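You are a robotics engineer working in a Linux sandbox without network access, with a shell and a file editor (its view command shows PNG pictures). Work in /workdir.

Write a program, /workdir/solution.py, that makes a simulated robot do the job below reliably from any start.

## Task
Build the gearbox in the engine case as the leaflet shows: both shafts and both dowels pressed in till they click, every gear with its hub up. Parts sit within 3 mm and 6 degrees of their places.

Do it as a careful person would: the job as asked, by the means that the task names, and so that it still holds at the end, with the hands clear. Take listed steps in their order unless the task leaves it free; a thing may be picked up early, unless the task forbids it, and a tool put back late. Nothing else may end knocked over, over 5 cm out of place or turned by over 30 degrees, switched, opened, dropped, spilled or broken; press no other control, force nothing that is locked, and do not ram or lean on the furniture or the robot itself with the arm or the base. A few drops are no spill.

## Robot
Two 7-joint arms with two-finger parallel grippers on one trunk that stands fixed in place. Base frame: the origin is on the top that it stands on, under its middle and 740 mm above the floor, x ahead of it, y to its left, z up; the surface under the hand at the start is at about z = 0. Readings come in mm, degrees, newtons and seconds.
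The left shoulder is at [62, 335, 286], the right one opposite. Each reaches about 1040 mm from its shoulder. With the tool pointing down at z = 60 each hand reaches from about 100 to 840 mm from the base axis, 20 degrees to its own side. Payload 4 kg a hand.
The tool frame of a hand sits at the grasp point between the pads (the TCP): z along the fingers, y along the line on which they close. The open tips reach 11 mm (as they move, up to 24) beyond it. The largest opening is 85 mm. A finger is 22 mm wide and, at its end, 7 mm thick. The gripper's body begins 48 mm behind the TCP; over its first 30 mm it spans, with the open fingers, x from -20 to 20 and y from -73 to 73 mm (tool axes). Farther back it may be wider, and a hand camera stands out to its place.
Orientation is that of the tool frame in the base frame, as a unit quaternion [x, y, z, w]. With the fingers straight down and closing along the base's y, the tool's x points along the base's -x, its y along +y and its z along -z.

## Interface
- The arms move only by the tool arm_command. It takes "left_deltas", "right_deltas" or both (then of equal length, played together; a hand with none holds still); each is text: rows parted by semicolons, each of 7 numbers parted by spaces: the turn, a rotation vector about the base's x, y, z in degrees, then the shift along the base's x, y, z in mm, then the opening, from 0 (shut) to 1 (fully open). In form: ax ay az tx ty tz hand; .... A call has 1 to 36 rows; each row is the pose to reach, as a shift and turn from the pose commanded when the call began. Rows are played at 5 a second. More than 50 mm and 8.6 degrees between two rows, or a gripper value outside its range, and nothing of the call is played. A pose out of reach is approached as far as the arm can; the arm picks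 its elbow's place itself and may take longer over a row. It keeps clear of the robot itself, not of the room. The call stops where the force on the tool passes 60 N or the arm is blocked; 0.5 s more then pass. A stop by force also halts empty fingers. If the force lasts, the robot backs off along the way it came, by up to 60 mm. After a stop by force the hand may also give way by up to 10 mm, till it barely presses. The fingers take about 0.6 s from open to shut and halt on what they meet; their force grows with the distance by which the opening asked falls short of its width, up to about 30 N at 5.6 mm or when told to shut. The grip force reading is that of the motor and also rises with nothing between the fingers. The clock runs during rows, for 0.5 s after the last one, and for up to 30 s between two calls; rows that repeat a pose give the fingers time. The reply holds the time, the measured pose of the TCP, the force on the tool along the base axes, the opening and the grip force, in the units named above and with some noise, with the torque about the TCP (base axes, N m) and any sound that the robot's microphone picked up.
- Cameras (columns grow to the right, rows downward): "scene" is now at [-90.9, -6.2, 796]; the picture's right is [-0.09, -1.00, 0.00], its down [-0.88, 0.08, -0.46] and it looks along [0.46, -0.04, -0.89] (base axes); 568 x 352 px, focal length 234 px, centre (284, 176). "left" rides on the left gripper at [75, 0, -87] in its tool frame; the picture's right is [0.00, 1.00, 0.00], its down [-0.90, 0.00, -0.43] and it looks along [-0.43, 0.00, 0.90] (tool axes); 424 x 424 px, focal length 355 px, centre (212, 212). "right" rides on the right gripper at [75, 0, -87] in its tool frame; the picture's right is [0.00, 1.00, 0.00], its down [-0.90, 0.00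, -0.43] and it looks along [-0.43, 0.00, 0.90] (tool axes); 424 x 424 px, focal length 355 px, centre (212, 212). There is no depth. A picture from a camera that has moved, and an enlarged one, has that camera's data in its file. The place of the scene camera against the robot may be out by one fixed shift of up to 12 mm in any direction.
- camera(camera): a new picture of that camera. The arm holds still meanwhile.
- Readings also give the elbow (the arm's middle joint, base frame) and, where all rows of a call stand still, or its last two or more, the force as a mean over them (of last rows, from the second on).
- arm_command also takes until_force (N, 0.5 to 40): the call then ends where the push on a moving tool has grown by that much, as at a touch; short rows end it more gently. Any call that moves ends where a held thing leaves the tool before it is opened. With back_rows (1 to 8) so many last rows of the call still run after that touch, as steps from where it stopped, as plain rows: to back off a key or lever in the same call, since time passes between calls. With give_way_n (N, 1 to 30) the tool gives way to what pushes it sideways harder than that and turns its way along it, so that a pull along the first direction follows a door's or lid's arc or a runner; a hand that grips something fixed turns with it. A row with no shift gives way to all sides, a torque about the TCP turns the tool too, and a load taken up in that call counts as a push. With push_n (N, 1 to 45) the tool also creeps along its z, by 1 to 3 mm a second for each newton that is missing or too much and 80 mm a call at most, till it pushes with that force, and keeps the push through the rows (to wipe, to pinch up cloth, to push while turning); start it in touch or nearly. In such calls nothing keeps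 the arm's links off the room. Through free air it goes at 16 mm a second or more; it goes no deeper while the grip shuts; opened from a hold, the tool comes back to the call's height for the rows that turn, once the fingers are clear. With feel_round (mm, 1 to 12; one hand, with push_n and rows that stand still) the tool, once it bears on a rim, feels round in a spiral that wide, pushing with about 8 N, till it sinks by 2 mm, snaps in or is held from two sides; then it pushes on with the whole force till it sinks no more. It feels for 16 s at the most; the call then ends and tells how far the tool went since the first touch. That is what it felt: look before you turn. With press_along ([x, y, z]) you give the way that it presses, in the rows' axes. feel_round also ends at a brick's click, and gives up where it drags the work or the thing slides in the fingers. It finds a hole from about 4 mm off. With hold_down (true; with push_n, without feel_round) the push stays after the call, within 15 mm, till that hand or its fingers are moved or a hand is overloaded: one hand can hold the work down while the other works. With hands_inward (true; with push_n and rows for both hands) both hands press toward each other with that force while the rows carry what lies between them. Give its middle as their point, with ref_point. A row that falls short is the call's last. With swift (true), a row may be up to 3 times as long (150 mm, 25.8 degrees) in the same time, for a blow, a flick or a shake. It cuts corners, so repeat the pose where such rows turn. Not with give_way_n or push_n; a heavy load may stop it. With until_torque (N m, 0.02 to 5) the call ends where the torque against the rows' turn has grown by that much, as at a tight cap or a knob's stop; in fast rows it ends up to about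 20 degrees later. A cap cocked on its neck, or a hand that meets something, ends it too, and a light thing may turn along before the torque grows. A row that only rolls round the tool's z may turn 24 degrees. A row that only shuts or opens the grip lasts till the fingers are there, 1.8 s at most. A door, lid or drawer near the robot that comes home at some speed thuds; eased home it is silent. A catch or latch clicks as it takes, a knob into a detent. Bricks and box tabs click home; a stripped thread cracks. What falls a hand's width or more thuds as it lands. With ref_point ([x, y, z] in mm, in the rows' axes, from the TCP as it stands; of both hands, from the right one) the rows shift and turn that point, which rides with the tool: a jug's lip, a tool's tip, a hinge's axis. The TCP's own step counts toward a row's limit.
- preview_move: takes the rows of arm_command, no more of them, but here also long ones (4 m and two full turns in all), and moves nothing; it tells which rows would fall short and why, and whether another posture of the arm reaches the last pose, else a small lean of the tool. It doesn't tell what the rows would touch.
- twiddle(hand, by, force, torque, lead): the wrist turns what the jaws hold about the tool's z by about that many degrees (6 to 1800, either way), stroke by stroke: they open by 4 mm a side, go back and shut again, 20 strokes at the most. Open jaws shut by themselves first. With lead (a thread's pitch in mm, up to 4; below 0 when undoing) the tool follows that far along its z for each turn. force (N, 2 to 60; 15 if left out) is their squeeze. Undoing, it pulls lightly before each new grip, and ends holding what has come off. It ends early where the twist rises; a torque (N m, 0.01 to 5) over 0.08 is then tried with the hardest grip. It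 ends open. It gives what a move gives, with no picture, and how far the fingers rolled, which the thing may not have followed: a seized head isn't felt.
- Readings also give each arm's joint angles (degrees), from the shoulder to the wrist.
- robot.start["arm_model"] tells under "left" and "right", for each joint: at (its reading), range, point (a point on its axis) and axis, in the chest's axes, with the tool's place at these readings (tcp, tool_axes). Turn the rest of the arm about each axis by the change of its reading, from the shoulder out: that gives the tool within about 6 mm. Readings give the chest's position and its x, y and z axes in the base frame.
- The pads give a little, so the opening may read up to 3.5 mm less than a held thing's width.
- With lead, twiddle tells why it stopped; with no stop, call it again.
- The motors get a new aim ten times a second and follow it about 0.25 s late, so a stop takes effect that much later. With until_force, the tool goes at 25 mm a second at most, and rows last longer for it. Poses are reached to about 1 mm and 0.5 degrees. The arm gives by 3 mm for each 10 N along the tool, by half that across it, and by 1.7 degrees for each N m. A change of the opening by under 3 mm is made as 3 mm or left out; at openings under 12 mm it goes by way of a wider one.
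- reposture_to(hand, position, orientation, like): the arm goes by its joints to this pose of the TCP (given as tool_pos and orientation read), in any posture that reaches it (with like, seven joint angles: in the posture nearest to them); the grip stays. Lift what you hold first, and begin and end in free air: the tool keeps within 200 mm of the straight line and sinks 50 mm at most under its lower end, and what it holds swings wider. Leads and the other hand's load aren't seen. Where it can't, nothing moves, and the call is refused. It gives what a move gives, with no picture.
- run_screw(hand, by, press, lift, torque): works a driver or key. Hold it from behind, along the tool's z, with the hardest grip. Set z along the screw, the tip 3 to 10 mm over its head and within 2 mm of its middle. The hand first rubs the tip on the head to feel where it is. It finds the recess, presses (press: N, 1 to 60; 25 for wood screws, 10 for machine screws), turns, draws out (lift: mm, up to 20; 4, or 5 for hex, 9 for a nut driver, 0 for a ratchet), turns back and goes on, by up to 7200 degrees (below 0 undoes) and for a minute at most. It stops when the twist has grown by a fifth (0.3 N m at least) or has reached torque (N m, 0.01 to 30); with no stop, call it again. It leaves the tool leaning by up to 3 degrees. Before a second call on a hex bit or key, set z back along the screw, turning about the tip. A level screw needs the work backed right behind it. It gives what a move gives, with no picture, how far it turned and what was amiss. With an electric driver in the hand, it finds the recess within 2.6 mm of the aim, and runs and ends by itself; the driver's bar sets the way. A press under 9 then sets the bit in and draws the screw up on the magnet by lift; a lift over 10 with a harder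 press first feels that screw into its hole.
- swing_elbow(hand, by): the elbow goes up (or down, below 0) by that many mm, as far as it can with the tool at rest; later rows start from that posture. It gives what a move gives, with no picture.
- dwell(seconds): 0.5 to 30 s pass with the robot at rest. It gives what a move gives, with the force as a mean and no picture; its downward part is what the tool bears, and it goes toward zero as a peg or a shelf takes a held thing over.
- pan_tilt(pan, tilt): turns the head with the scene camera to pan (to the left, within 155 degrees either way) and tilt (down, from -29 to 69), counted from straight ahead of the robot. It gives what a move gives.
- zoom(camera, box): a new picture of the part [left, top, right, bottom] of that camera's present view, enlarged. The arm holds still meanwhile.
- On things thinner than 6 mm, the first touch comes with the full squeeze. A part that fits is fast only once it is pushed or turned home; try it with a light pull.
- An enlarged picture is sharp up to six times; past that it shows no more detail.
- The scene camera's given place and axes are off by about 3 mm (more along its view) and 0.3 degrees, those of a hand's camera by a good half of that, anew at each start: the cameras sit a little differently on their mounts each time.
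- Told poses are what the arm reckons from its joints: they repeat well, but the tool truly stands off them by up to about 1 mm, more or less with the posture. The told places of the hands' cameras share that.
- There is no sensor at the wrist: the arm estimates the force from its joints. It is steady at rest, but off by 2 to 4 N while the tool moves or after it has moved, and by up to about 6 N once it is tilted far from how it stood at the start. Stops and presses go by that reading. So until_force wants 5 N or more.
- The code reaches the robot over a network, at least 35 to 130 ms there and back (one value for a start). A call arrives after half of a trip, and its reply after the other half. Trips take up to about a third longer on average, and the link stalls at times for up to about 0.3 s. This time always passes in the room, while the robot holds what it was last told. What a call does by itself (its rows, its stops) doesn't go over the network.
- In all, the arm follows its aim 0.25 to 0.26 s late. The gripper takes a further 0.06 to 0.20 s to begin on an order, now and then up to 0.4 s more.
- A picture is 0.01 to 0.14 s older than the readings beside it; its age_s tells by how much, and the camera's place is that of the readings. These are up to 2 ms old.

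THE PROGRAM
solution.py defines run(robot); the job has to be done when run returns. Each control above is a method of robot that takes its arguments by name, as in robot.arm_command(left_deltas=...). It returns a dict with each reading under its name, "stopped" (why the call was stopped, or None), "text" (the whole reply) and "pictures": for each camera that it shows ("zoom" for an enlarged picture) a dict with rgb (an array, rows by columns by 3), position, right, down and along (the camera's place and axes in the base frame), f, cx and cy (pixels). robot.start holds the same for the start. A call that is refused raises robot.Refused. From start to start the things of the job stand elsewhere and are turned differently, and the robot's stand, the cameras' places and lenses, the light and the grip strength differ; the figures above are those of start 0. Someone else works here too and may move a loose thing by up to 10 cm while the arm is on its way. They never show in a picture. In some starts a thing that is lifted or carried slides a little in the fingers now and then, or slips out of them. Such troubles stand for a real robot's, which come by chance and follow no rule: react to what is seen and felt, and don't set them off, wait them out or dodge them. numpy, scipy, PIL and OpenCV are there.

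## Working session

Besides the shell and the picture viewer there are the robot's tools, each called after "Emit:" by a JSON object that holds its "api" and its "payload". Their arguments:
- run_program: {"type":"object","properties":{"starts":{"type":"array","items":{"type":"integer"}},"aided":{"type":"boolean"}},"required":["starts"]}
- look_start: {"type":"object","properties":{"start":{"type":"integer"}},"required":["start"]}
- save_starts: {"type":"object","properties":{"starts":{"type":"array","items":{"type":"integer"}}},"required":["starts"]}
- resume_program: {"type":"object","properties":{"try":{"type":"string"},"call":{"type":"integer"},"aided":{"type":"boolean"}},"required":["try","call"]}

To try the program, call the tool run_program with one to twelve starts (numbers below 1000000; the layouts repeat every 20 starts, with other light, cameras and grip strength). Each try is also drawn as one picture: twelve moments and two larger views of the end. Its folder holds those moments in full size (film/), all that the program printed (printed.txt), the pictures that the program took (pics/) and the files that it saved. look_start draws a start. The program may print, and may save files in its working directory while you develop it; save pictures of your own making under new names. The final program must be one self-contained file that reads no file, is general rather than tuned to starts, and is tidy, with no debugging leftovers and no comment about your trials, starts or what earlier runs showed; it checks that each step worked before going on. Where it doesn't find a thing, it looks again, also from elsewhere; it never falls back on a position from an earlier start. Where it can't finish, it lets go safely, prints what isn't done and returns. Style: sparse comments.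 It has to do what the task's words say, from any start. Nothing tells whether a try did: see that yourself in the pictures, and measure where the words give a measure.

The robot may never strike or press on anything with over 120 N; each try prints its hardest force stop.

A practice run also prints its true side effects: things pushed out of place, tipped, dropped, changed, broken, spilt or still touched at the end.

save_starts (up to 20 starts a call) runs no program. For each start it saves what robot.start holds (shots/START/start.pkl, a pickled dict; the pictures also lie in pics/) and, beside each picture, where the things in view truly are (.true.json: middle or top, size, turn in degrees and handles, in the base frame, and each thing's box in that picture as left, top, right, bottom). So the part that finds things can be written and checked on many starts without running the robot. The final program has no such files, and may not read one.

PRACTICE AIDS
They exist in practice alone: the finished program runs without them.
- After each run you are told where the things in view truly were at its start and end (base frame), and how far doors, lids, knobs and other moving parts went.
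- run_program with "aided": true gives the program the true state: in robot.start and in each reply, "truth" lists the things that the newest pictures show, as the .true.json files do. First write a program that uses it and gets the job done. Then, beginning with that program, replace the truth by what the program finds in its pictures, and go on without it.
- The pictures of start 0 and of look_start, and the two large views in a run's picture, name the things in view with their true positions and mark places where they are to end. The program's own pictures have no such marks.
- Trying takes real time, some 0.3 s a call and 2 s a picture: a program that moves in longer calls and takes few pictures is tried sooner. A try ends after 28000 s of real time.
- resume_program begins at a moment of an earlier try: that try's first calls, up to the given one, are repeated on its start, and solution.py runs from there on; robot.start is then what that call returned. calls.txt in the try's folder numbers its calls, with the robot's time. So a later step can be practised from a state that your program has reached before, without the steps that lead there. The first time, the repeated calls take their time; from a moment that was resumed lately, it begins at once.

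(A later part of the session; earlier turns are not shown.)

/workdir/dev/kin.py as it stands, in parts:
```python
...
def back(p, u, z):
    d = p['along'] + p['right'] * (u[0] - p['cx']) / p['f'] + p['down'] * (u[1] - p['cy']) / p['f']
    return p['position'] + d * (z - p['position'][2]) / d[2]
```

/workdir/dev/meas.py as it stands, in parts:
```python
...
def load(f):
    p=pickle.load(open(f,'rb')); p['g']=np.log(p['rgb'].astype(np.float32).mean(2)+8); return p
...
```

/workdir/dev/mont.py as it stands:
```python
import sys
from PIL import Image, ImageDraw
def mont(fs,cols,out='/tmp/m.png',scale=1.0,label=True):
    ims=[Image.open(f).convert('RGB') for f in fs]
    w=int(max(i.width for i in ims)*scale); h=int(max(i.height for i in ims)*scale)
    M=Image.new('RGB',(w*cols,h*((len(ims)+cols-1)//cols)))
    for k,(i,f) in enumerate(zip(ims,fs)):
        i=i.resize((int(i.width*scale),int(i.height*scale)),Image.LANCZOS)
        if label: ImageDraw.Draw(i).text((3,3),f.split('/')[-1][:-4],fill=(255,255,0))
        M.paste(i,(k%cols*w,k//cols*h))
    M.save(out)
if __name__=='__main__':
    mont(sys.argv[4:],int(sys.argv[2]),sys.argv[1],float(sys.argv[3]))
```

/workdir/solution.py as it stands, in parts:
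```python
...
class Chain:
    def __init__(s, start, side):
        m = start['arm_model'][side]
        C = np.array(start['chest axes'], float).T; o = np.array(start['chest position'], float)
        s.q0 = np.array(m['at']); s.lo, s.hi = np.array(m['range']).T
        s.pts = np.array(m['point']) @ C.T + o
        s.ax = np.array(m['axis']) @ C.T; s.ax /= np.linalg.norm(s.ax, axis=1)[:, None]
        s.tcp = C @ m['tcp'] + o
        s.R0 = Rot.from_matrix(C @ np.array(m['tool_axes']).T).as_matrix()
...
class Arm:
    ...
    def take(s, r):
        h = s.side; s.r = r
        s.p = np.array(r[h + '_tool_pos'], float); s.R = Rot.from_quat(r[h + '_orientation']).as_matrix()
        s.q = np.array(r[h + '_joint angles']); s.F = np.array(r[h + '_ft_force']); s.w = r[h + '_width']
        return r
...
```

View /tmp/m.png

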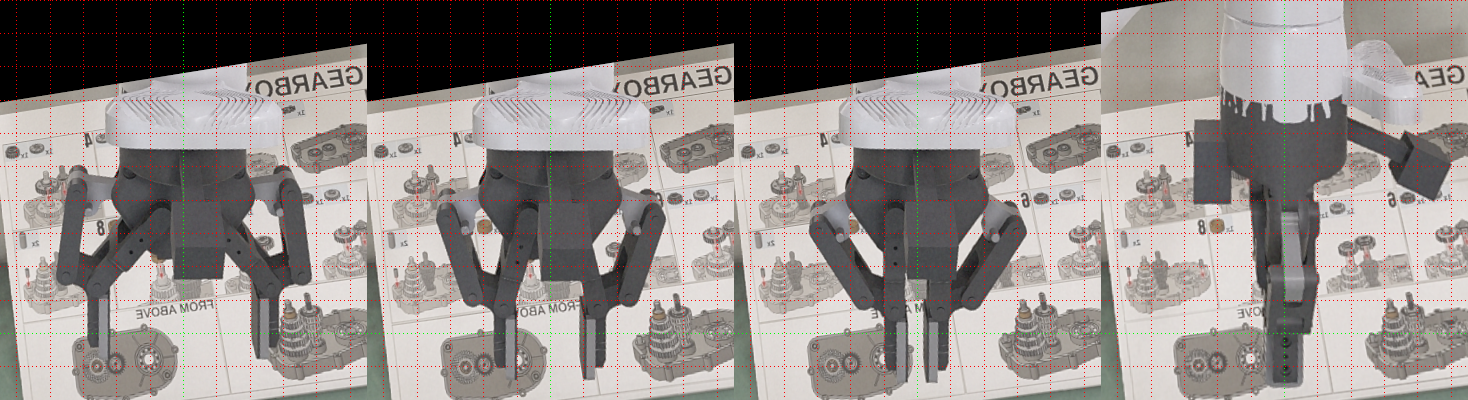

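```bash
cd /workdir/runs/008_start0; head -12 printed.txt | sed 's/  */ /g' | cut -c1-420; sed -n 14,20p calls.txt | cut -c1-200
```

```text
ik [-32. -2. 0. 110. 0. 72. -13.]
jump l t3.6 [394.2 217.8 339.3] z [ 0. 0.02 -1. ] F [-0.6 -0.7 -0.7] w 85.3 0.1 [ 6 7 -15 94 3 80 96] stopped (left hand): the arm was blocked; the commanded pose is now the measured one ['the left forearm leant on something, up to 37 N', 'stops so far: 1', 'stopped (left hand): the arm was blocked; the commanded pose is now the measured one']
ik [ 31. 42. -5. 58. -24. 117. 139.]
jump r t8.5 [298.1 -45.1 377.9] z [-0.28 -0.18 -0.94] F [1.4 1.1 0.9] w 85.3 0.0 [ 56 22 15 70 -9 108 136] stopped (right hand): the arm was blocked (forearm on something outside); the commanded pose is now the measured one ['the right forearm leant on something, up to 67 N', 'stops so far: 2', 'stopped (right hand): the arm was blocked (forearm on something outside); the commanded pose is now the measured one']
go r t9.9 [298. -45.2 377.5] z [-0.28 -0.18 -0.94] F [1.4 1.1 1.1] w 85.3 0.1 [ 56 22 15 70 -9 108 136] ['the right forearm leant on something, up to 9 N', 'stops so far: 2']
go r t11.8 [299. -46.4 377.1] z [-0.27 -0.18 -0.94] F [0. 2. 1.4] w 38.3 0.1 [ 56 22 16 70 -8 108 136] ['the right forearm leant on something, up to 19 N', 'stops so far: 2']
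go r t13.8 [297.3 -46. 378.1] z [-0.28 -0.18 -0.94] F [1.5 1.2 1.1] w 10.5 0.1 [ 56 22 15 70 -9 108 136] ['the right forearm leant on something, up to 14 N', 'stops so far: 2']
go r t17.0 [298.4 -45.6 376.6] z [-0.28 -0.18 -0.94] F [1.9 1.6 0.8] w 10.5 0.0 [ 67 23 34 70 -14 110 52] ['the right forearm leant on something, up to 17 N', 'stops so far: 2']
ik [ 14. 3. 0. 115. -0. 62. -13.]
jump r t18.6 [300.1 -49.2 371.6] z [-0.28 -0.16 -0.95] F [1.6 2. 1.1] w 10.5 0.0 [ 66 22 33 73 -14 107 49] stopped (right hand): the arm was blocked (forearm on something outside); the commanded pose is now the measured one ['the right forearm leant on something, up to 52 N', 'hardest press of base, trunk or arm so far: 40 N', 'stops so far: 3', 'stopped (right hand): the arm was blocked (forearm on something outside
go r t19.6 [305.2 -64.7 348.2] z [-0.28 -0.16 -0.95] F [1.6 2.7 0.6] w 10.5 0.0 [ 65 21 33 78 -12 102 51] stopped in row 3 (right hand): the arm was blocked; the commanded pose is now the measured one ['the right forearm leant on something, up to 29 N', 'hardest press of base, trunk or arm so far: 40 N', 'stops so far: 4', 'stopped in row 3 (right hand): the arm was blocked; the commanded pose is now the measured one
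go r t22.8 [ 349.5 -260. 45. ] z [-0.28 -0.17 -0.95] F [2.9 2.1 0.5] w 85.3 0.0 [ 39 40 30 117 -18 47 87] ['hardest press of base, trunk or arm so far: 40 N', 'stops so far: 4']
14 17.1 s camera
15 17.2 s zoom
16 18.6 s reposture_to
17 19.6 s arm_command
18 22.8 s arm_command
19 25.0 s arm_command
20 26.1 s dwell
```

View /workdir/runs/008_start0/film.png

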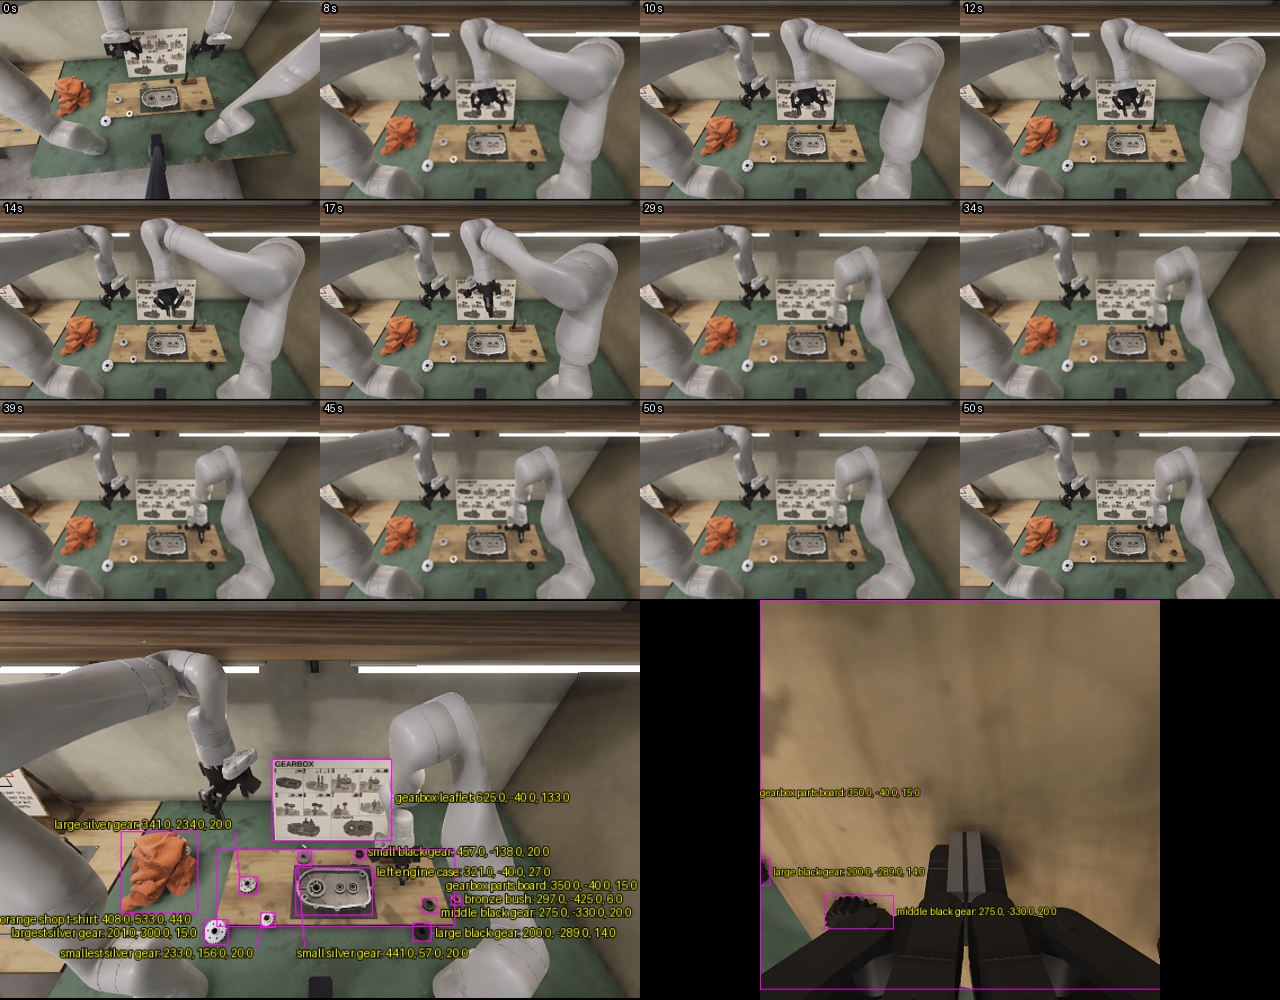

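```bash
cd /workdir; cat > dev/p1_geom.py <<'E'
"""Builds the gearbox of the leaflet: two shafts, seven gears, a bush and two dowels."""
from collections import namedtuple

import cv2
import numpy as np
from scipy.ndimage import map_coordinates
from scipy.spatial.transform import Rotation

X, Y, Z = np.eye(3)


class Trouble(Exception):
    """A step did not work; the caller may try it again."""


def unit(v):
    return np.asarray(v, float) / np.linalg.norm(v, axis=-1, keepdims=True)


def turn(axis, degrees):
    return Rotation.from_rotvec(np.radians(degrees) * np.asarray(axis, float)).as_matrix()


def heading(degrees):
    a = np.radians(degrees)
    return np.stack([np.cos(a), np.sin(a), np.zeros_like(a)], -1)


def bearing(v):
    return np.degrees(np.arctan2(v[1], v[0]))


def angle(u, v):
    return np.degrees(np.arccos(np.clip(unit(u) @ unit(v), -1, 1)))


def swing(u, v):
    """The shortest turn that takes direction u to v."""
    axis = np.cross(u, v)
    if np.linalg.norm(axis) < 1e-9:
        axis = np.cross(u, [0.6, 0.8, 0.01])
    return turn(unit(axis), angle(u, v))


class Pose(namedtuple('Pose', 'p R')):
    def __matmul__(self, other):
        return Pose(self.at(other.p), self.R @ other.R)

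    def at(self, points):
        return np.asarray(points, float) @ self.R.T + self.p

    def local(self, points):
        return (np.asarray(points, float) - self.p) @ self.R

    def inverse(self):
        return Pose(-self.p @ self.R, self.R.T)

    def shifted(self, by):
        return Pose(self.p + by, self.R)

    @property
    def axis(self):
        return self.R[:, 2]


def tool_axes(azimuth, pitch=0.0):
    """Fingers down with the camera toward the azimuth; a positive pitch brings the camera on top."""
    x = heading(azimuth)
    y = np.cross(-Z, x)
    return turn(y, pitch) @ np.column_stack([x, y, -Z])

E
cat > dev/p4_arm.py <<'E'

# ---------------------------------------------------------------- arms

UPPER_ARM, FOREARM, HAND = 420.8, 314.4, 309.5
OPENING = 85.0
LENS = Pose(np.array([75.0, 0, -87]), np.array([[0, 1, 0], [-.9015, 0, -.4327], [-.4327, 0, .9015]]).T)


class Slipped(Trouble):
    pass


class Arm:
    def __init__(self, robot, side):
        self.robot, self.side = robot, side
        self.sign = 1 if side == 'left' else -1
        self.mirror = np.diag([1.0, self.sign, 1.0])
        joints = np.array(robot.start['arm_model'][side]['point']) + robot.start['chest position']
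        self.shoulder = np.r_[joints[0, :2], joints[1, 2]]
        self.opening = OPENING
        self.lens_error = np.zeros(3)
        self.read(robot.start)
        self.aim = self.pose

    def read(self, reply):
        self.pose = Pose(np.array(reply[self.side + '_tool_pos'], float),
                         Rotation.from_quat(reply[self.side + '_orientation']).as_matrix())
        self.joints = np.array(reply[self.side + '_joint angles'])
        self.force = np.array(reply[self.side + '_ft_force'])
        self.width = reply[self.side + '_width']
        self.reply = reply
        return reply

    def posture(self, pose):
        """Elbow-up joint angles for a tool pose, or None if it lies too near a limit."""
        wrist = self.mirror @ (pose.p - HAND * pose.axis - self.shoulder)
        reach = np.linalg.norm(wrist)
        if not 256 < reach < 712:
            return None
        rise = np.arccos((UPPER_ARM ** 2 + reach ** 2 - FOREARM ** 2) / (2 * UPPER_ARM * reach))
        lean = 90 - np.degrees(np.arcsin(wrist[2] / reach) + rise)
        bend = np.degrees(np.arccos((reach ** 2 - UPPER_ARM ** 2 - FOREARM ** 2) / (2 * UPPER_ARM * FOREARM)))
        forearm = turn(Z, bearing(wrist)) @ turn(Y, lean + bend)
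        rest = forearm.T @ self.mirror @ pose.R @ self.mirror @ turn(Z, 180)
        twist = bearing(rest[:, 2])
        if abs(twist) > 125:
            twist -= np.copysign(180, twist)
        rest = turn(Z, -twist) @ rest
        tip = np.degrees(np.arctan2(rest[0, 2], rest[2, 2]))
        roll = np.degrees(np.arctan2(rest[1, 0], rest[1, 1]))
        if abs(tip) > 108 or abs(roll) > 160 or abs(bearing(wrist)) > 110:
            return None
        return np.array([-bearing(wrist), lean, 0, bend, twist, tip, roll])

    def forward(self, q):
        """Tool pose and elbow position of a posture."""
        upper = turn(Z, -q[0]) @ turn(Y, q[1])
        fore = upper @ turn(Z, q[2]) @ turn(Y, q[3])
        hand = fore @ turn(Z, q[4]) @ turn(Y, q[5]) @ turn(Z, q[6] + 180)
        elbow = self.shoulder + self.mirror @ upper[:, 2] * UPPER_ARM
        tcp = elbow + self.mirror @ (fore[:, 2] * FOREARM + hand[:, 2] * HAND)
        return Pose(tcp, self.mirror @ hand @ self.mirror), elbow

    def play(self, poses, **options):
        """Sends the poses as rows and keeps track of the commanded pose."""
        for first in range(0, len(poses), 18 if not options else 36):
            part = poses[first:first + (18 if not options else 36)]
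            rows = [np.r_[Rotation.from_matrix(pose.R @ self.aim.R.T).as_rotvec(degrees=True),
                          pose.p - self.aim.p, self.opening / OPENING] for pose in part]
            text = ';'.join(' '.join('%.4f' % v for v in row) for row in rows)
            reply = self.read(self.robot.arm_command(**{self.side + '_deltas': text}, **options))
            stopped = reply['stopped'] or ''
            arrived = np.linalg.norm(self.pose.p - part[-1].p) < 2.5 and not stopped
            self.aim = part[-1] if arrived and 'push_n' not in options else self.pose
            if not arrived:
                return False
        return True

    def line(self, goal, step=35.0):
        spin = Rotation.from_matrix(goal.R @ self.aim.R.T).as_rotvec()
        shift = goal.p - self.aim.p
        count = int(max(np.linalg.norm(shift) / step, np.degrees(np.linalg.norm(spin)) / 8)) + 1
        return [Pose(self.aim.p + t * shift, Rotation.from_rotvec(t * spin).as_matrix() @ self.aim.R)
                for t in np.arange(1, count + 1) / count]

    def move(self, goal, step=35.0):
        if not self.play(self.line(goal, step) + [goal]):
            raise Trouble(f'{self.side} arm did not arrive: {self.reply["stopped"]}')

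    def grip(self, opening):
        self.opening = min(opening, OPENING)
        self.play([self.aim] * 3)

    def settle(self, pose):
        """Takes the elbow-up posture for a pose by a move of the joints."""
        self.read(self.robot.reposture_to(
            hand=self.side, position=pose.p.tolist(), like=self.posture(pose).tolist(),
            orientation=Rotation.from_matrix(pose.R).as_quat().tolist()))
        self.aim = self.pose if self.reply['stopped'] else pose
E
cat > dev/dbg.py <<'E'

import pickle
from PIL import Image
np.set_printoptions(suppress=True,precision=2,linewidth=200)
def log(a,tag=''):
    r=a.reply; extra=[l[:110] for l in r['text'].split('\n') if not l.startswith(('left','right','chest','head','time_s'))]
    print(tag,a.side[0],'t%.1f'%r['time_s'],a.pose.p,'z',a.pose.axis,'F',a.force,'w',a.width,a.joints.round().astype(int),extra or '')
def P(p,az,pitch=0): return Pose(np.array(p,float),tool_axes(az,pitch))
E
cat dev/p1_geom.py dev/p4_arm.py dev/dbg.py > solution.py; cat >> solution.py <<'E'
def run(robot):
    L,R=Arm(robot,'left'),Arm(robot,'right')
    for a in (L,R):
        s=a.sign
        a.move(Pose(np.r_[min(a.aim.p[0],330),a.aim.p[1],230],a.aim.R)); log(a)
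        a.move(P([320,330*s,230],180-40*s if 0 else 180+40*s)); log(a)
        a.read(robot.swing_elbow(hand=a.side,by=200)); log(a,'swing')
        a.settle(a.aim); log(a,'settle'); print(a.posture(a.aim))
        a.move(P([300,430*s,230],-90*s)); log(a); print(a.posture(a.aim))
    def sv(n,r):
        p=list(r['pictures'].values())[0]; pickle.dump(p,open(n+'.pkl','wb')); Image.fromarray(p['rgb']).save(n+'.png')
    robot.pan_tilt(pan=0,tilt=25); sv('s0',robot.camera(camera='scene'))
    robot.pan_tilt(pan=-50,tilt=50); sv('s1',robot.camera(camera='scene'))
    # look along the shelf
    L.move(P([330,200,230],-90)); L.move(P([300,-50,300],-90,0)); L.move(P([300,-50,300],90+0,0)) if 0 else None
    L.move(P([330,200,230],0));L.move(P([330,200,230],85)); L.move(P([330,-80,380],85,-85)); log(L); sv('h0',robot.camera(camera='left'))
    L.move(P([330,200,230],85)); L.move(P([300,430,230],45))
    R.move(P([330,-230,200],90)); R.move(P([330,-230,45],90)); 
    for g in (85,61,51,38,24,10,0):
        R.grip(g); R.play(R.line(P([330,-230,15],90),1.5),until_force=6); log(R,'T'); R.read(robot.dwell(seconds=.5)); log(R,'D'); R.move(P([330,-230,45],90))
E
```

```text
(no output)
```

Emit:
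{"api": "run_program", "payload": {"starts": [0], "aided": true}}

```text
start 0: the program ran to its end; ended at 90 s after 52 calls; force stops 0; side effects: none; picture: runs/009_start0/film.png
truly, at the start (base frame, mm): largest silver gear middle [201.0, 300.0, 15.0], turned 144.0 degrees; small black gear middle [457.0, -138.0, 20.0], turned -168.0 degrees; large silver gear middle [341.0, 234.0, 20.0], turned -17.0 degrees; middle black gear middle [275.0, -330.0, 20.0], turned -90.0 degrees; small silver gear middle [441.0, 57.0, 20.0], turned 95.0 degrees; large black gear middle [200.0, -289.0, 14.0], turned -86.0 degrees; smallest silver gear middle [233.0, 156.0, 20.0], turned 115.0 degrees; bronze bush middle [297.0, -425.0, 6.0], turned 160.0 degrees; black main shaft middle [440.0, -230.0, 71.0], turned -90.0 degrees; silver countershaft middle [440.0, -290.0, 71.0], turned -90.0 degrees; hollow dowel middle [500.0, 59.0, 5.0], turned 135.0 degrees; hollow dowel middle [420.0, -115.0, 17.0], turned -4.0 degrees; left engine case middle [321.0, -40.0, 27.0], turned -90.0 degrees; gearbox parts board middle [350.0, -40.0, 15.0], turned -90.0 degrees; gearbox leaflet middle [625.0, -40.0, 133.0], turned -90.0 degrees
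truly, at the end (base frame, mm): small black gear middle [457.0, -138.0, 20.0], turned -168.0 degrees; large silver gear middle [341.0, 234.0, 20.0], turned -17.0 degrees; middle black gear middle [275.0, -330.0, 20.0], turned -90.0 degrees; small silver gear middle [441.0, 57.0, 20.0], turned 95.0 degrees; large black gear middle [200.0, -289.0, 14.0], turned -86.0 degrees; smallest silver gear middle [233.0, 156.0, 20.0], turned 115.0 degrees; left engine case middle [321.0, -40.0, 27.0], turned -90.0 degrees; gearbox parts board middle [350.0, -40.0, 15.0], turned -90.0 degrees; gearbox leaflet middle [625.0, -40.0, 133.0], turned -90.0 degrees
299.9 -430.4  229.7] z [ 0.  0. -1.] F [1.6 4.9 1.1] w 85.3 [ -1  -2  22 124   0  58 113] 
[-22.64  -0.9    0.   122.97   0.    57.93 112.64]
 l t36.7 [330.  -80.3 379.9] z [-0.08 -0.99 -0.09] F [-0.9 -1.2 -3.1] w 85.3 [ 14  22  -6 128 -99  76 -30] 
T r t51.6 [ 329.9 -230.    22.7] z [ 0.  0. -1.] F [2.  2.1 3.1] w 85.3 [ 20  33  -1 136   1  11  69] ['stopped in row 18 (right hand): the force on the tool changed by as much as was asked; the commanded pose now ']
D r t52.7 [ 329.9 -230.    22.7] z [ 0.  0. -1.] F [2.1 2.2 2.9] w 85.3 [ 20  33  -1 136   1  11  69] 
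T r t58.2 [ 329.5 -229.6   30.3] z [ 0.  0. -1.] F [1.3 2.  1.7] w 61.3 [ 20  31  -1 136   2  13  68] ['stopped in row 12 (right hand): the force on the tool changed by as much as was asked; the commanded pose now ']
D r t59.3 [ 329.7 -229.5   30.3] z [ 0.  0. -1.] F [1.4 2.2 1.7] w 61.3 [ 20  31  -1 136   2  13  68] 
T r t64.5 [ 330.6 -230.5   32.6] z [-0.  0. -1.] F [0.7 2.4 1.9] w 51.3 [ 19  31  -1 136   2  14  68] ['stopped in row 11 (right hand): the force on the tool changed by as much as was asked; the commanded pose now ']
D r t65.6 [ 330.6 -230.5   32.6] z [-0.  0. -1.] F [0.5 2.3 1.7] w 51.3 [ 19  31  -1 136   2  13  68] 
T r t70.4 [ 330.2 -229.6   34.3] z [ 0.  0. -1.] F [0.9 2.7 2.5] w 38.3 [ 19  30  -1 136   2  14  68] ['stopped in row 9 (right hand): the force on the tool changed by as much as was asked; the commanded pose now l']
D r t71.5 [ 330.2 -229.6   34.4] z [ 0.  0. -1.] F [0.8 2.5 2.2] w 38.3 [ 19  30  -1 136   2  14  68] 
T r t76.2 [ 330.2 -230.    36.1] z [-0. -0. -1.] F [0.1 2.4 2.8] w 24.0 [ 19  30  -1 135   2  15  67] ['stopped in row 9 (right hand): the force on the tool changed by as much as was asked; the commanded pose now l']
D r t77.3 [ 330.3 -229.9   36.1] z [-0. -0. -1.] F [0.  2.6 2.5] w 24.0 [ 19  30  -1 135   2  15  67] 
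T r t82.0 [ 329.9 -230.3   36.3] z [ 0.  0. -1.] F [0.3 2.6 0.8] w 10.0 [ 19  30  -1 136   3  14  67] ['stopped in row 9 (right hand): the force on the tool changed by as much as was asked; the commanded pose now l']
D r t83.1 [ 329.9 -230.4   36.3] z [ 0.  0. -1.] F [0.4 2.6 0.7] w 10.0 [ 19  30  -1 136   3  14  67] 
T r t87.6 [ 330.  -230.    35.8] z [-0.01 -0.   -1.  ] F [1.6 2.1 2.8] w 0.0 [ 19  30  -1 135   3  15  67] ['stopped in row 8 (right hand): the force on the tool changed by as much as was asked; the commanded pose now l']
D r t88.7 [ 330.  -230.    35.8] z [-0.01 -0.   -1.  ] F [1.3 2.1 2.7] w 0.0 [ 19  30  -1 135   3  15  67]
```

```bash
cd /workdir/runs/009_start0; grep -v ^T printed.txt | sed 's/  */ /g' | cut -c1-170; python3 /workdir/dev/mont.py /tmp/m.png 3 1 s0.png s1.png h0.png
```

```text
 l t1.6 [329.6 101.6 230. ] z [ 0. -0. -1.] F [-0.3 -0.1 0.2] w 85.3 [ 20 13 -24 109 6 60 133] 
 l t3.8 [319.5 329.8 230. ] z [-0. 0. -1.] F [-0.2 -1.4 -1.5] w 85.3 [ -5 -1 -5 123 0 58 140] 
swing l t4.6 [319.7 329.5 229.9] z [-0.01 0. -1. ] F [-0.2 -1.4 -1.4] w 85.3 [ -5 -1 -5 123 0 58 140] 
settle l t5.6 [319.7 330.5 230. ] z [ 0. 0. -1.] F [-1.5 -0.4 -1.2] w 85.3 [ -5 -1 -5 123 0 58 140] 
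[ -0. -0.9 0. 122.97 0. 57.93 140. ]
 l t7.8 [300. 430.3 229.6] z [ 0. -0. -1.] F [-0.6 -0.8 0.7] w 85.3 [-17 -1 6 123 0 58 113] 
[-22.64 -0.9 0. 122.97 0. 57.93 112.64]
 r t9.2 [ 329.8 -263. 229.7] z [ 0. 0. -1.] F [2.3 1.7 3.2] w 85.3 [120 -34 76 122 35 71 120] 
 r t11.2 [ 319.6 -330.2 230. ] z [ 0. 0. -1.] F [0.1 3. 1.3] w 85.3 [ 99 -28 74 125 30 67 100] 
swing r t13.4 [ 319.8 -330.4 229.7] z [ 0. 0. -1.] F [2. 1. 0.1] w 85.3 [ 68 -6 65 124 6 58 134] 
settle r t17.2 [ 319.7 -329.9 230.5] z [ 0. 0. -1.] F [1. 0.8 1.3] w 85.3 [ 11 -1 11 123 0 58 140] 
[ -0. -0.9 0. 122.97 0. 57.93 140. ]
 r t19.4 [ 299.9 -430.4 229.7] z [ 0. 0. -1.] F [1.6 4.9 1.1] w 85.3 [ -1 -2 22 124 0 58 113] 
[-22.64 -0.9 0. 122.97 0. 57.93 112.64]
 l t36.7 [330. -80.3 379.9] z [-0.08 -0.99 -0.09] F [-0.9 -1.2 -3.1] w 85.3 [ 14 22 -6 128 -99 76 -30] 
D r t52.7 [ 329.9 -230. 22.7] z [ 0. 0. -1.] F [2.1 2.2 2.9] w 85.3 [ 20 33 -1 136 1 11 69] 
D r t59.3 [ 329.7 -229.5 30.3] z [ 0. 0. -1.] F [1.4 2.2 1.7] w 61.3 [ 20 31 -1 136 2 13 68] 
D r t65.6 [ 330.6 -230.5 32.6] z [-0. 0. -1.] F [0.5 2.3 1.7] w 51.3 [ 19 31 -1 136 2 13 68] 
D r t71.5 [ 330.2 -229.6 34.4] z [ 0. 0. -1.] F [0.8 2.5 2.2] w 38.3 [ 19 30 -1 136 2 14 68] 
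D r t77.3 [ 330.3 -229.9 36.1] z [-0. -0. -1.] F [0. 2.6 2.5] w 24.0 [ 19 30 -1 135 2 15 67] 
D r t83.1 [ 329.9 -230.4 36.3] z [ 0. 0. -1.] F [0.4 2.6 0.7] w 10.0 [ 19 30 -1 136 3 14 67] 
D r t88.7 [ 330. -230. 35.8] z [-0.01 -0. -1. ] F [1.3 2.1 2.7] w 0.0 [ 19 30 -1 135 3 15 67] 
```

View /tmp/m.png

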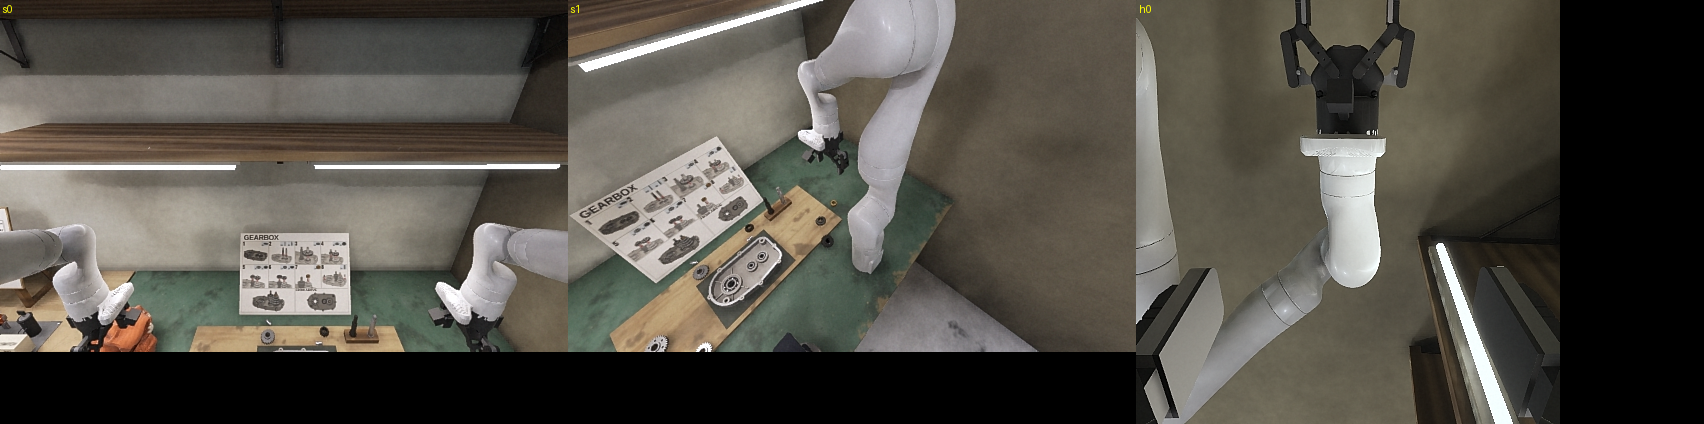

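```bash
cd /workdir/runs/009_start0; python3 - <<'E'
import sys; sys.path.insert(0,'/workdir/dev')
from kin import *
np.set_printoptions(suppress=True,precision=1)
s0,s1,h0=[pickle.load(open(n+'.pkl','rb')) for n in('s0','s1','h0')]
def ray(p,u): return unit(p['along']+p['right']*(u[0]-p['cx'])/p['f']+p['down']*(u[1]-p['cy'])/p['f'])
def cross(u0,uh):
    a,b=ray(s0,u0)[[0,2]],ray(h0,uh)[[0,2]]; t=np.linalg.solve(np.c_[a,-b],(h0['position']-s0['position'])[[0,2]]); return s0['position'][[0,2]]+a*t[0],h0['position']+ray(h0,uh)*t[1]
print('edge',cross((284,161),(284,237))); print('lamp',cross((200,167),(304,245)),cross((200,167),(385,424)))
print('right table corner',back(s1,(951-568,204),0),back(s1,(810-568,137),0), back(s0,(455,271),0))
print('leaflet foot',back(s0,(240,314),0),back(s0,(351,314),0),'top',back(s0,(241,233),265),back(s0,(349,233),265))
E
```

```text
edge (array([443.7, 659.9]), array([ 443.7, -764. ,  659.9]))
lamp (array([472.6, 632.8]), array([ 472.6, -666.6,  632.8])) (array([485.7, 627.4]), array([ 485.7, -253.8,  627.4]))
right table corner [ -74.6 -735.7   -0. ] [ 678.3 -651.2    0. ] [ 740.5 -790.2    0. ]
leaflet foot [531.3 168.9   0. ] [ 531.8 -255.2    0. ] top [681.2 169.8 265. ] [ 681.8 -254.1  265. ]
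```

```bash
cd /workdir; cat dev/p1_geom.py dev/p4_arm.py dev/dbg.py > solution.py; cat >> solution.py <<'E'
def run(robot):
    L,R=Arm(robot,'left'),Arm(robot,'right')
    for a in (L,R):
        s=a.sign
        a.move(Pose(np.r_[a.aim.p[:2],min(a.aim.p[2],240)],a.aim.R))
        a.move(Pose(np.array([320,330*s,230.]),a.aim.R)) if 0 else None
        a.move(P([320,330*s,230],180+40*s)); log(a)
        a.read(robot.swing_elbow(hand=a.side,by=200)); log(a,'swing')
        a.settle(a.aim); log(a,'settle')
        a.move(P([290,440*s,230],-50*s)); a.move(P([290,440*s,230],25*s)); log(a)
    robot.pan_tilt(pan=0,tilt=65)
    r=robot.camera(camera='scene'); c=r['pictures']['scene']; truth=r['truth']
    k=1200/c['f']; w,h=568/k,352/k; M=np.zeros((704,1704,3),np.uint8)
    for i in range(3):
        for j in range(2):
            l,t=c['cx']+(i-1.5)*w,c['cy']+(j-1)*h
            r=robot.zoom(camera='scene',box=[l,t,l+w,t+h]); p=r['pictures']['zoom']; print(p['f'],p['cx'],p['cy']); truth=truth+r['truth']
            M[j*352:(j+1)*352,i*568:(i+1)*568]=p['rgb']
    c=dict(c,rgb=M,f=1200,cx=852,cy=352,truth=list({(t['name'],tuple(t['centre'])):t for t in truth}.values()))
    pickle.dump(c,open('survey.pkl','wb')); Image.fromarray(M).save('survey.png')
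E
```

```text
(no output)
```

Emit:
{"api": "run_program", "payload": {"starts": [20,21], "aided": true}}

```text
start 20: the program ran to its end; ended at 28 s after 20 calls; force stops 0; side effects: none; picture: runs/010_start20/film.png
truly, at the start (base frame, mm): largest silver gear middle [201.0, 300.0, 15.0], turned 144.0 degrees; small black gear middle [457.0, -138.0, 20.0], turned -168.0 degrees; large silver gear middle [341.0, 234.0, 20.0], turned -17.0 degrees; middle black gear middle [275.0, -330.0, 20.0], turned -90.0 degrees; small silver gear middle [441.0, 57.0, 20.0], turned 95.0 degrees; large black gear middle [200.0, -289.0, 14.0], turned -86.0 degrees; smallest silver gear middle [233.0, 156.0, 20.0], turned 115.0 degrees; bronze bush middle [297.0, -425.0, 6.0], turned 160.0 degrees; black main shaft middle [440.0, -230.0, 71.0], turned -90.0 degrees; silver countershaft middle [440.0, -290.0, 71.0], turned -90.0 degrees; hollow dowel middle [500.0, 59.0, 5.0], turned 135.0 degrees; hollow dowel middle [420.0, -115.0, 17.0], turned -4.0 degrees; left engine case middle [321.0, -40.0, 27.0], turned -90.0 degrees; gearbox parts board middle [350.0, -40.0, 15.0], turned -90.0 degrees; gearbox leaflet middle [625.0, -40.0, 133.0], turned -90.0 degrees
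truly, at the end (base frame, mm): largest silver gear middle [201.0, 300.0, 15.0], turned 144.0 degrees; small black gear middle [457.0, -138.0, 20.0], turned -168.0 degrees; large silver gear middle [341.0, 234.0, 20.0], turned -17.0 degrees; middle black gear middle [275.0, -330.0, 20.0], turned -90.0 degrees; small silver gear middle [441.0, 57.0, 20.0], turned 95.0 degrees; large black gear middle [200.0, -289.0, 14.0], turned -86.0 degrees; smallest silver gear middle [233.0, 156.0, 20.0], turned 115.0 degrees; bronze bush middle [297.0, -425.0, 6.0], turned 160.0 degrees; black main shaft middle [440.0, -230.0, 71.0], turned -90.0 degrees; silver countershaft middle [440.0, -290.0, 71.0], turned -90.0 degrees; hollow dowel middle [500.0, 59.0, 5.0], turned 135.0 degrees; hollow dowel middle [420.0, -115.0, 17.0], turned -4.0 degrees; orange shop t-shirt middle [408.0, 533.0, 44.0], its own corners (two of the hem, then the upper outer ends) [[400.0, 627.0, 3.0], [426.0, 523.0, 2.0], [279.0, 614.0, 12.0], [467.0, 602.0, 1.0]], the middle of its top edge [376.0, 423.0, 5.0], 12% lying open; left engine case middle [321.0, -40.0, 27.0], turned -90.0 degrees
 l t3.7 [319.2 330.2 230.4] z [ 0. -0. -1.] F [-0.1  0.1 -1.6] w 85.1 [ -4  -1  -3 123   0  58 141] 
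swing l t4.6 [319.4 329.7 230.3] z [ 0. -0. -1.] F [-0.1  0.  -1.6] w 85.1 [ -4  -1  -3 123   0  58 141] 
settle l t5.4 [319.4 329.8 230.3] z [ 0. -0. -1.] F [-0.1  0.1 -1.6] w 85.1 [ -4  -1  -3 123   0  58 141] 
 l t11.3 [289.9 439.5 230.4] z [ 0.  0. -1.] F [ 0.2 -1.  -1.1] w 85.1 [-19  -2   7 124   0  58   0] 
 r t14.7 [ 319.6 -329.9  230.1] z [ 0.  0. -1.] F [ 0.   1.7 -1.2] w 85.1 [ 98 -28  74 125  29  66 101] 
swing r t16.3 [ 319.9 -330.2  230.5] z [ 0.  0. -1.] F [ 0.7  0.9 -1.3] w 85.1 [ 84 -12  75 124  13  59 124] 
settle r t20.8 [ 320.2 -330.3  230.2] z [ 0. -0. -1.] F [ 1.  -0.1 -1.3] w 85.1 [ 12  -1  12 123   1  58 140] 
 r t26.7 [ 289.7 -440.2  229.4] z [-0.  0. -1.] F [ 0.4  1.4 -1.7] w 85.1 [ -6  -2  20 124   1  58   0] 
1200.0 852.0 351.9
1200.0 852.0 0.1
1200.0 284.0 351.9
1200.0 284.0 0.1
1200.0 -284.0 351.9
1200.0 -284.0 0.1

start 21: the program ran to its end; ended at 30 s after 20 calls; force stops 0; side effects: none; picture: runs/010_start21/film.png
truly, at the start (base frame, mm): largest silver gear middle [223.0, 175.0, 20.0], turned -74.0 degrees; small black gear middle [384.0, -223.0, 20.0], turned -66.0 degrees; large silver gear middle [427.0, 305.0, 20.0], turned 36.0 degrees; middle black gear middle [185.0, -326.0, 8.0], turned -21.0 degrees; small silver gear middle [475.0, 84.0, 20.0], turned -78.0 degrees; large black gear middle [180.0, -84.0, 8.0], turned 13.0 degrees; smallest silver gear middle [269.0, 288.0, 20.0], turned -101.0 degrees; bronze bush middle [245.0, -422.0, 6.0], turned -161.0 degrees; black main shaft middle [440.0, -230.0, 71.0], turned -90.0 degrees; silver countershaft middle [440.0, -290.0, 71.0], turned -90.0 degrees; hollow dowel middle [461.0, -137.0, 17.0], turned 101.0 degrees; hollow dowel middle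 [424.0, -31.0, 18.0], turned -73.0 degrees; gearbox leaflet middle [618.0, -31.0, 133.0], turned -90.0 degrees; gearbox parts board middle [350.0, -40.0, 15.0], turned -90.0 degrees; left engine case middle [321.0, -40.0, 27.0], turned -90.0 degrees
truly, at the end (base frame, mm): largest silver gear middle [223.0, 175.0, 20.0], turned -74.0 degrees; small black gear middle [384.0, -223.0, 20.0], turned -66.0 degrees; large silver gear middle [427.0, 305.0, 20.0], turned 36.0 degrees; middle black gear middle [185.0, -326.0, 8.0], turned -21.0 degrees; small silver gear middle [475.0, 84.0, 20.0], turned -78.0 degrees; large black gear middle [180.0, -84.0, 8.0], turned 13.0 degrees; smallest silver gear middle [269.0, 288.0, 20.0], turned -101.0 degrees; bronze bush middle [245.0, -422.0, 6.0], turned -161.0 degrees; black main shaft middle [440.0, -230.0, 71.0], turned -90.0 degrees; silver countershaft middle [440.0, -290.0, 71.0], turned -90.0 degrees; orange shop t-shirt middle [408.0, 533.0, 44.0], its own corners (two of the hem, then the upper outer ends) [[400.0, 627.0, 3.0], [426.0, 523.0, 2.0], [279.0, 614.0, 12.0], [467.0, 602.0, 1.0]], the middle of its top edge [376.0, 423.0, 5.0], 12% lying open; left engine case middle [321.0, -40.0, 27.0], turned -90.0 degrees
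 l t4.0 [319.5 329.7 229.9] z [-0. -0. -1.] F [-1.  -0.9  0.4] w 85.3 [-20   0 -19 122   0  58 141] 
swing l t4.8 [319.5 329.7 230. ] z [ 0. -0. -1.] F [-0.9 -0.8  0.5] w 85.3 [-20   0 -19 122   0  58 141] 
settle l t6.5 [319.5 329.7 230. ] z [-0. -0. -1.] F [-0.9 -0.9  0.5] w 85.3 [-20   0 -19 122   0  58 141] 
 l t12.5 [289.7 439.9 229.5] z [ 0.  0. -1.] F [-0.8 -0.6  1.6] w 85.3 [-33  -1  -7 124   0  58   1] 
 r t15.8 [ 320.  -330.   230.1] z [ 0.  0. -1.] F [ 0.6  1.9 -0.2] w 85.3 [ 98 -27  74 124  29  66 101] 
swing r t17.5 [ 320.3 -330.   230.1] z [ 0. -0. -1.] F [-0.2  1.4 -0.2] w 85.3 [ 84 -12  75 124  13  59 124] 
settle r t22.0 [ 320.2 -329.8  229.8] z [ 0. -0. -1.] F [-0.5 -0.5  0.8] w 85.3 [ 10  -1  10 123   0  58 140] 
 r t28.0 [ 290.  -439.6  229.5] z [ 0.  0. -1.] F [-0.7  0.6 -0.5] w 85.3 [ -8  -2  18 124   0  58   0] 
1200.0 852.0 351.8
1200.0 852.0 0.2
1200.0 284.0 351.8
1200.0 284.0 0.2
1200.0 -284.0 351.8
1200.0 -284.0 0.2
```

View /workdir/runs/010_start21/survey.png

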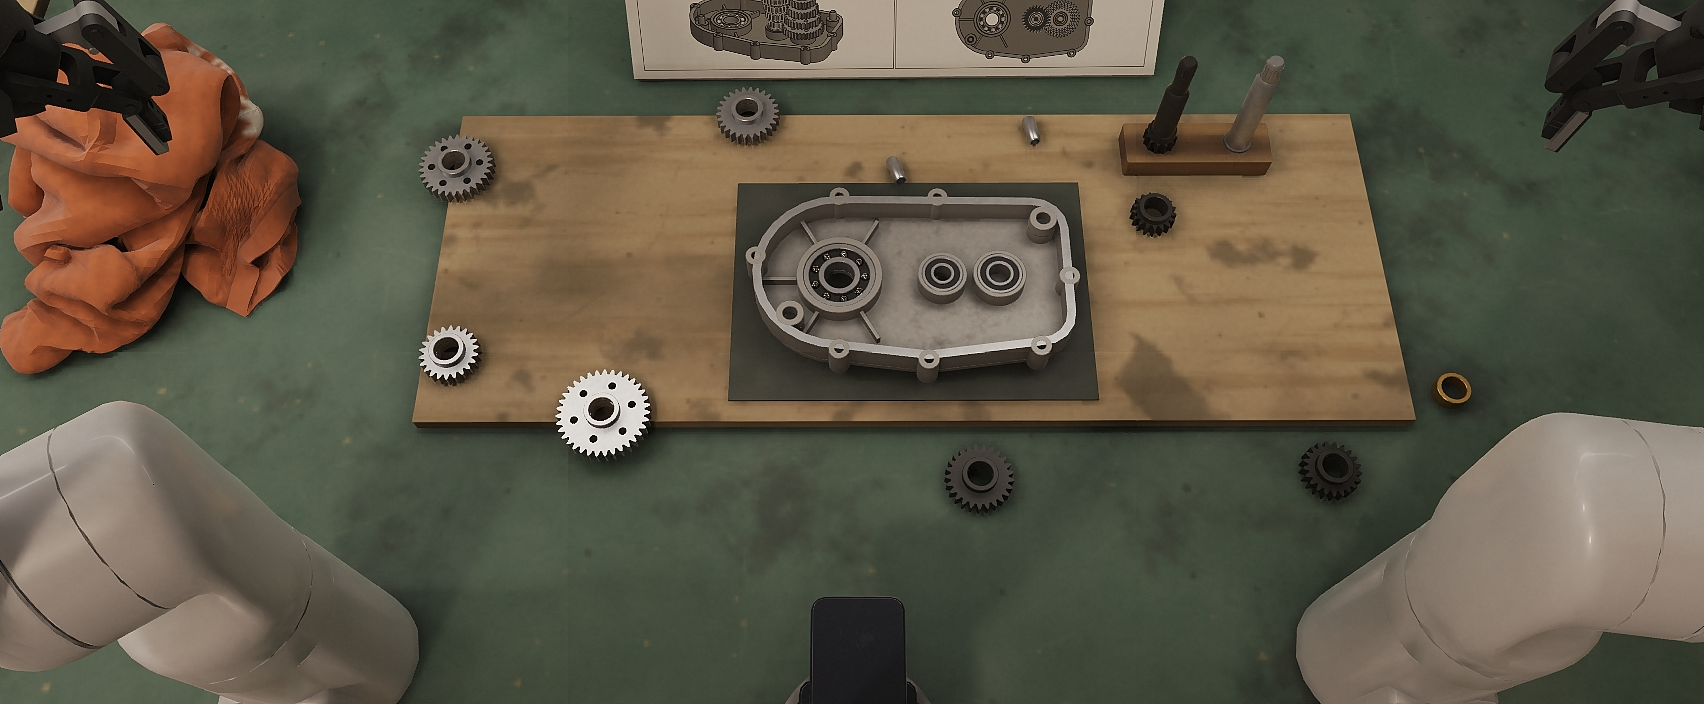

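```bash
cd /workdir; sed -i 's/tilt=65/tilt=62/; s/; print(p\[.f.\],p\[.cx.\],p\[.cy.\])//' solution.py; sed -i "s/^    print(tag,a.side\[0\]/    print(file=open('log.txt','a'),*(tag,a.side[0]/; s/a.joints.round().astype(int),extra or '')/a.joints.round().astype(int),extra or ''))/" solution.py dev/dbg.py; python3 -m py_compile solution.py
```

```text
(no output)
```

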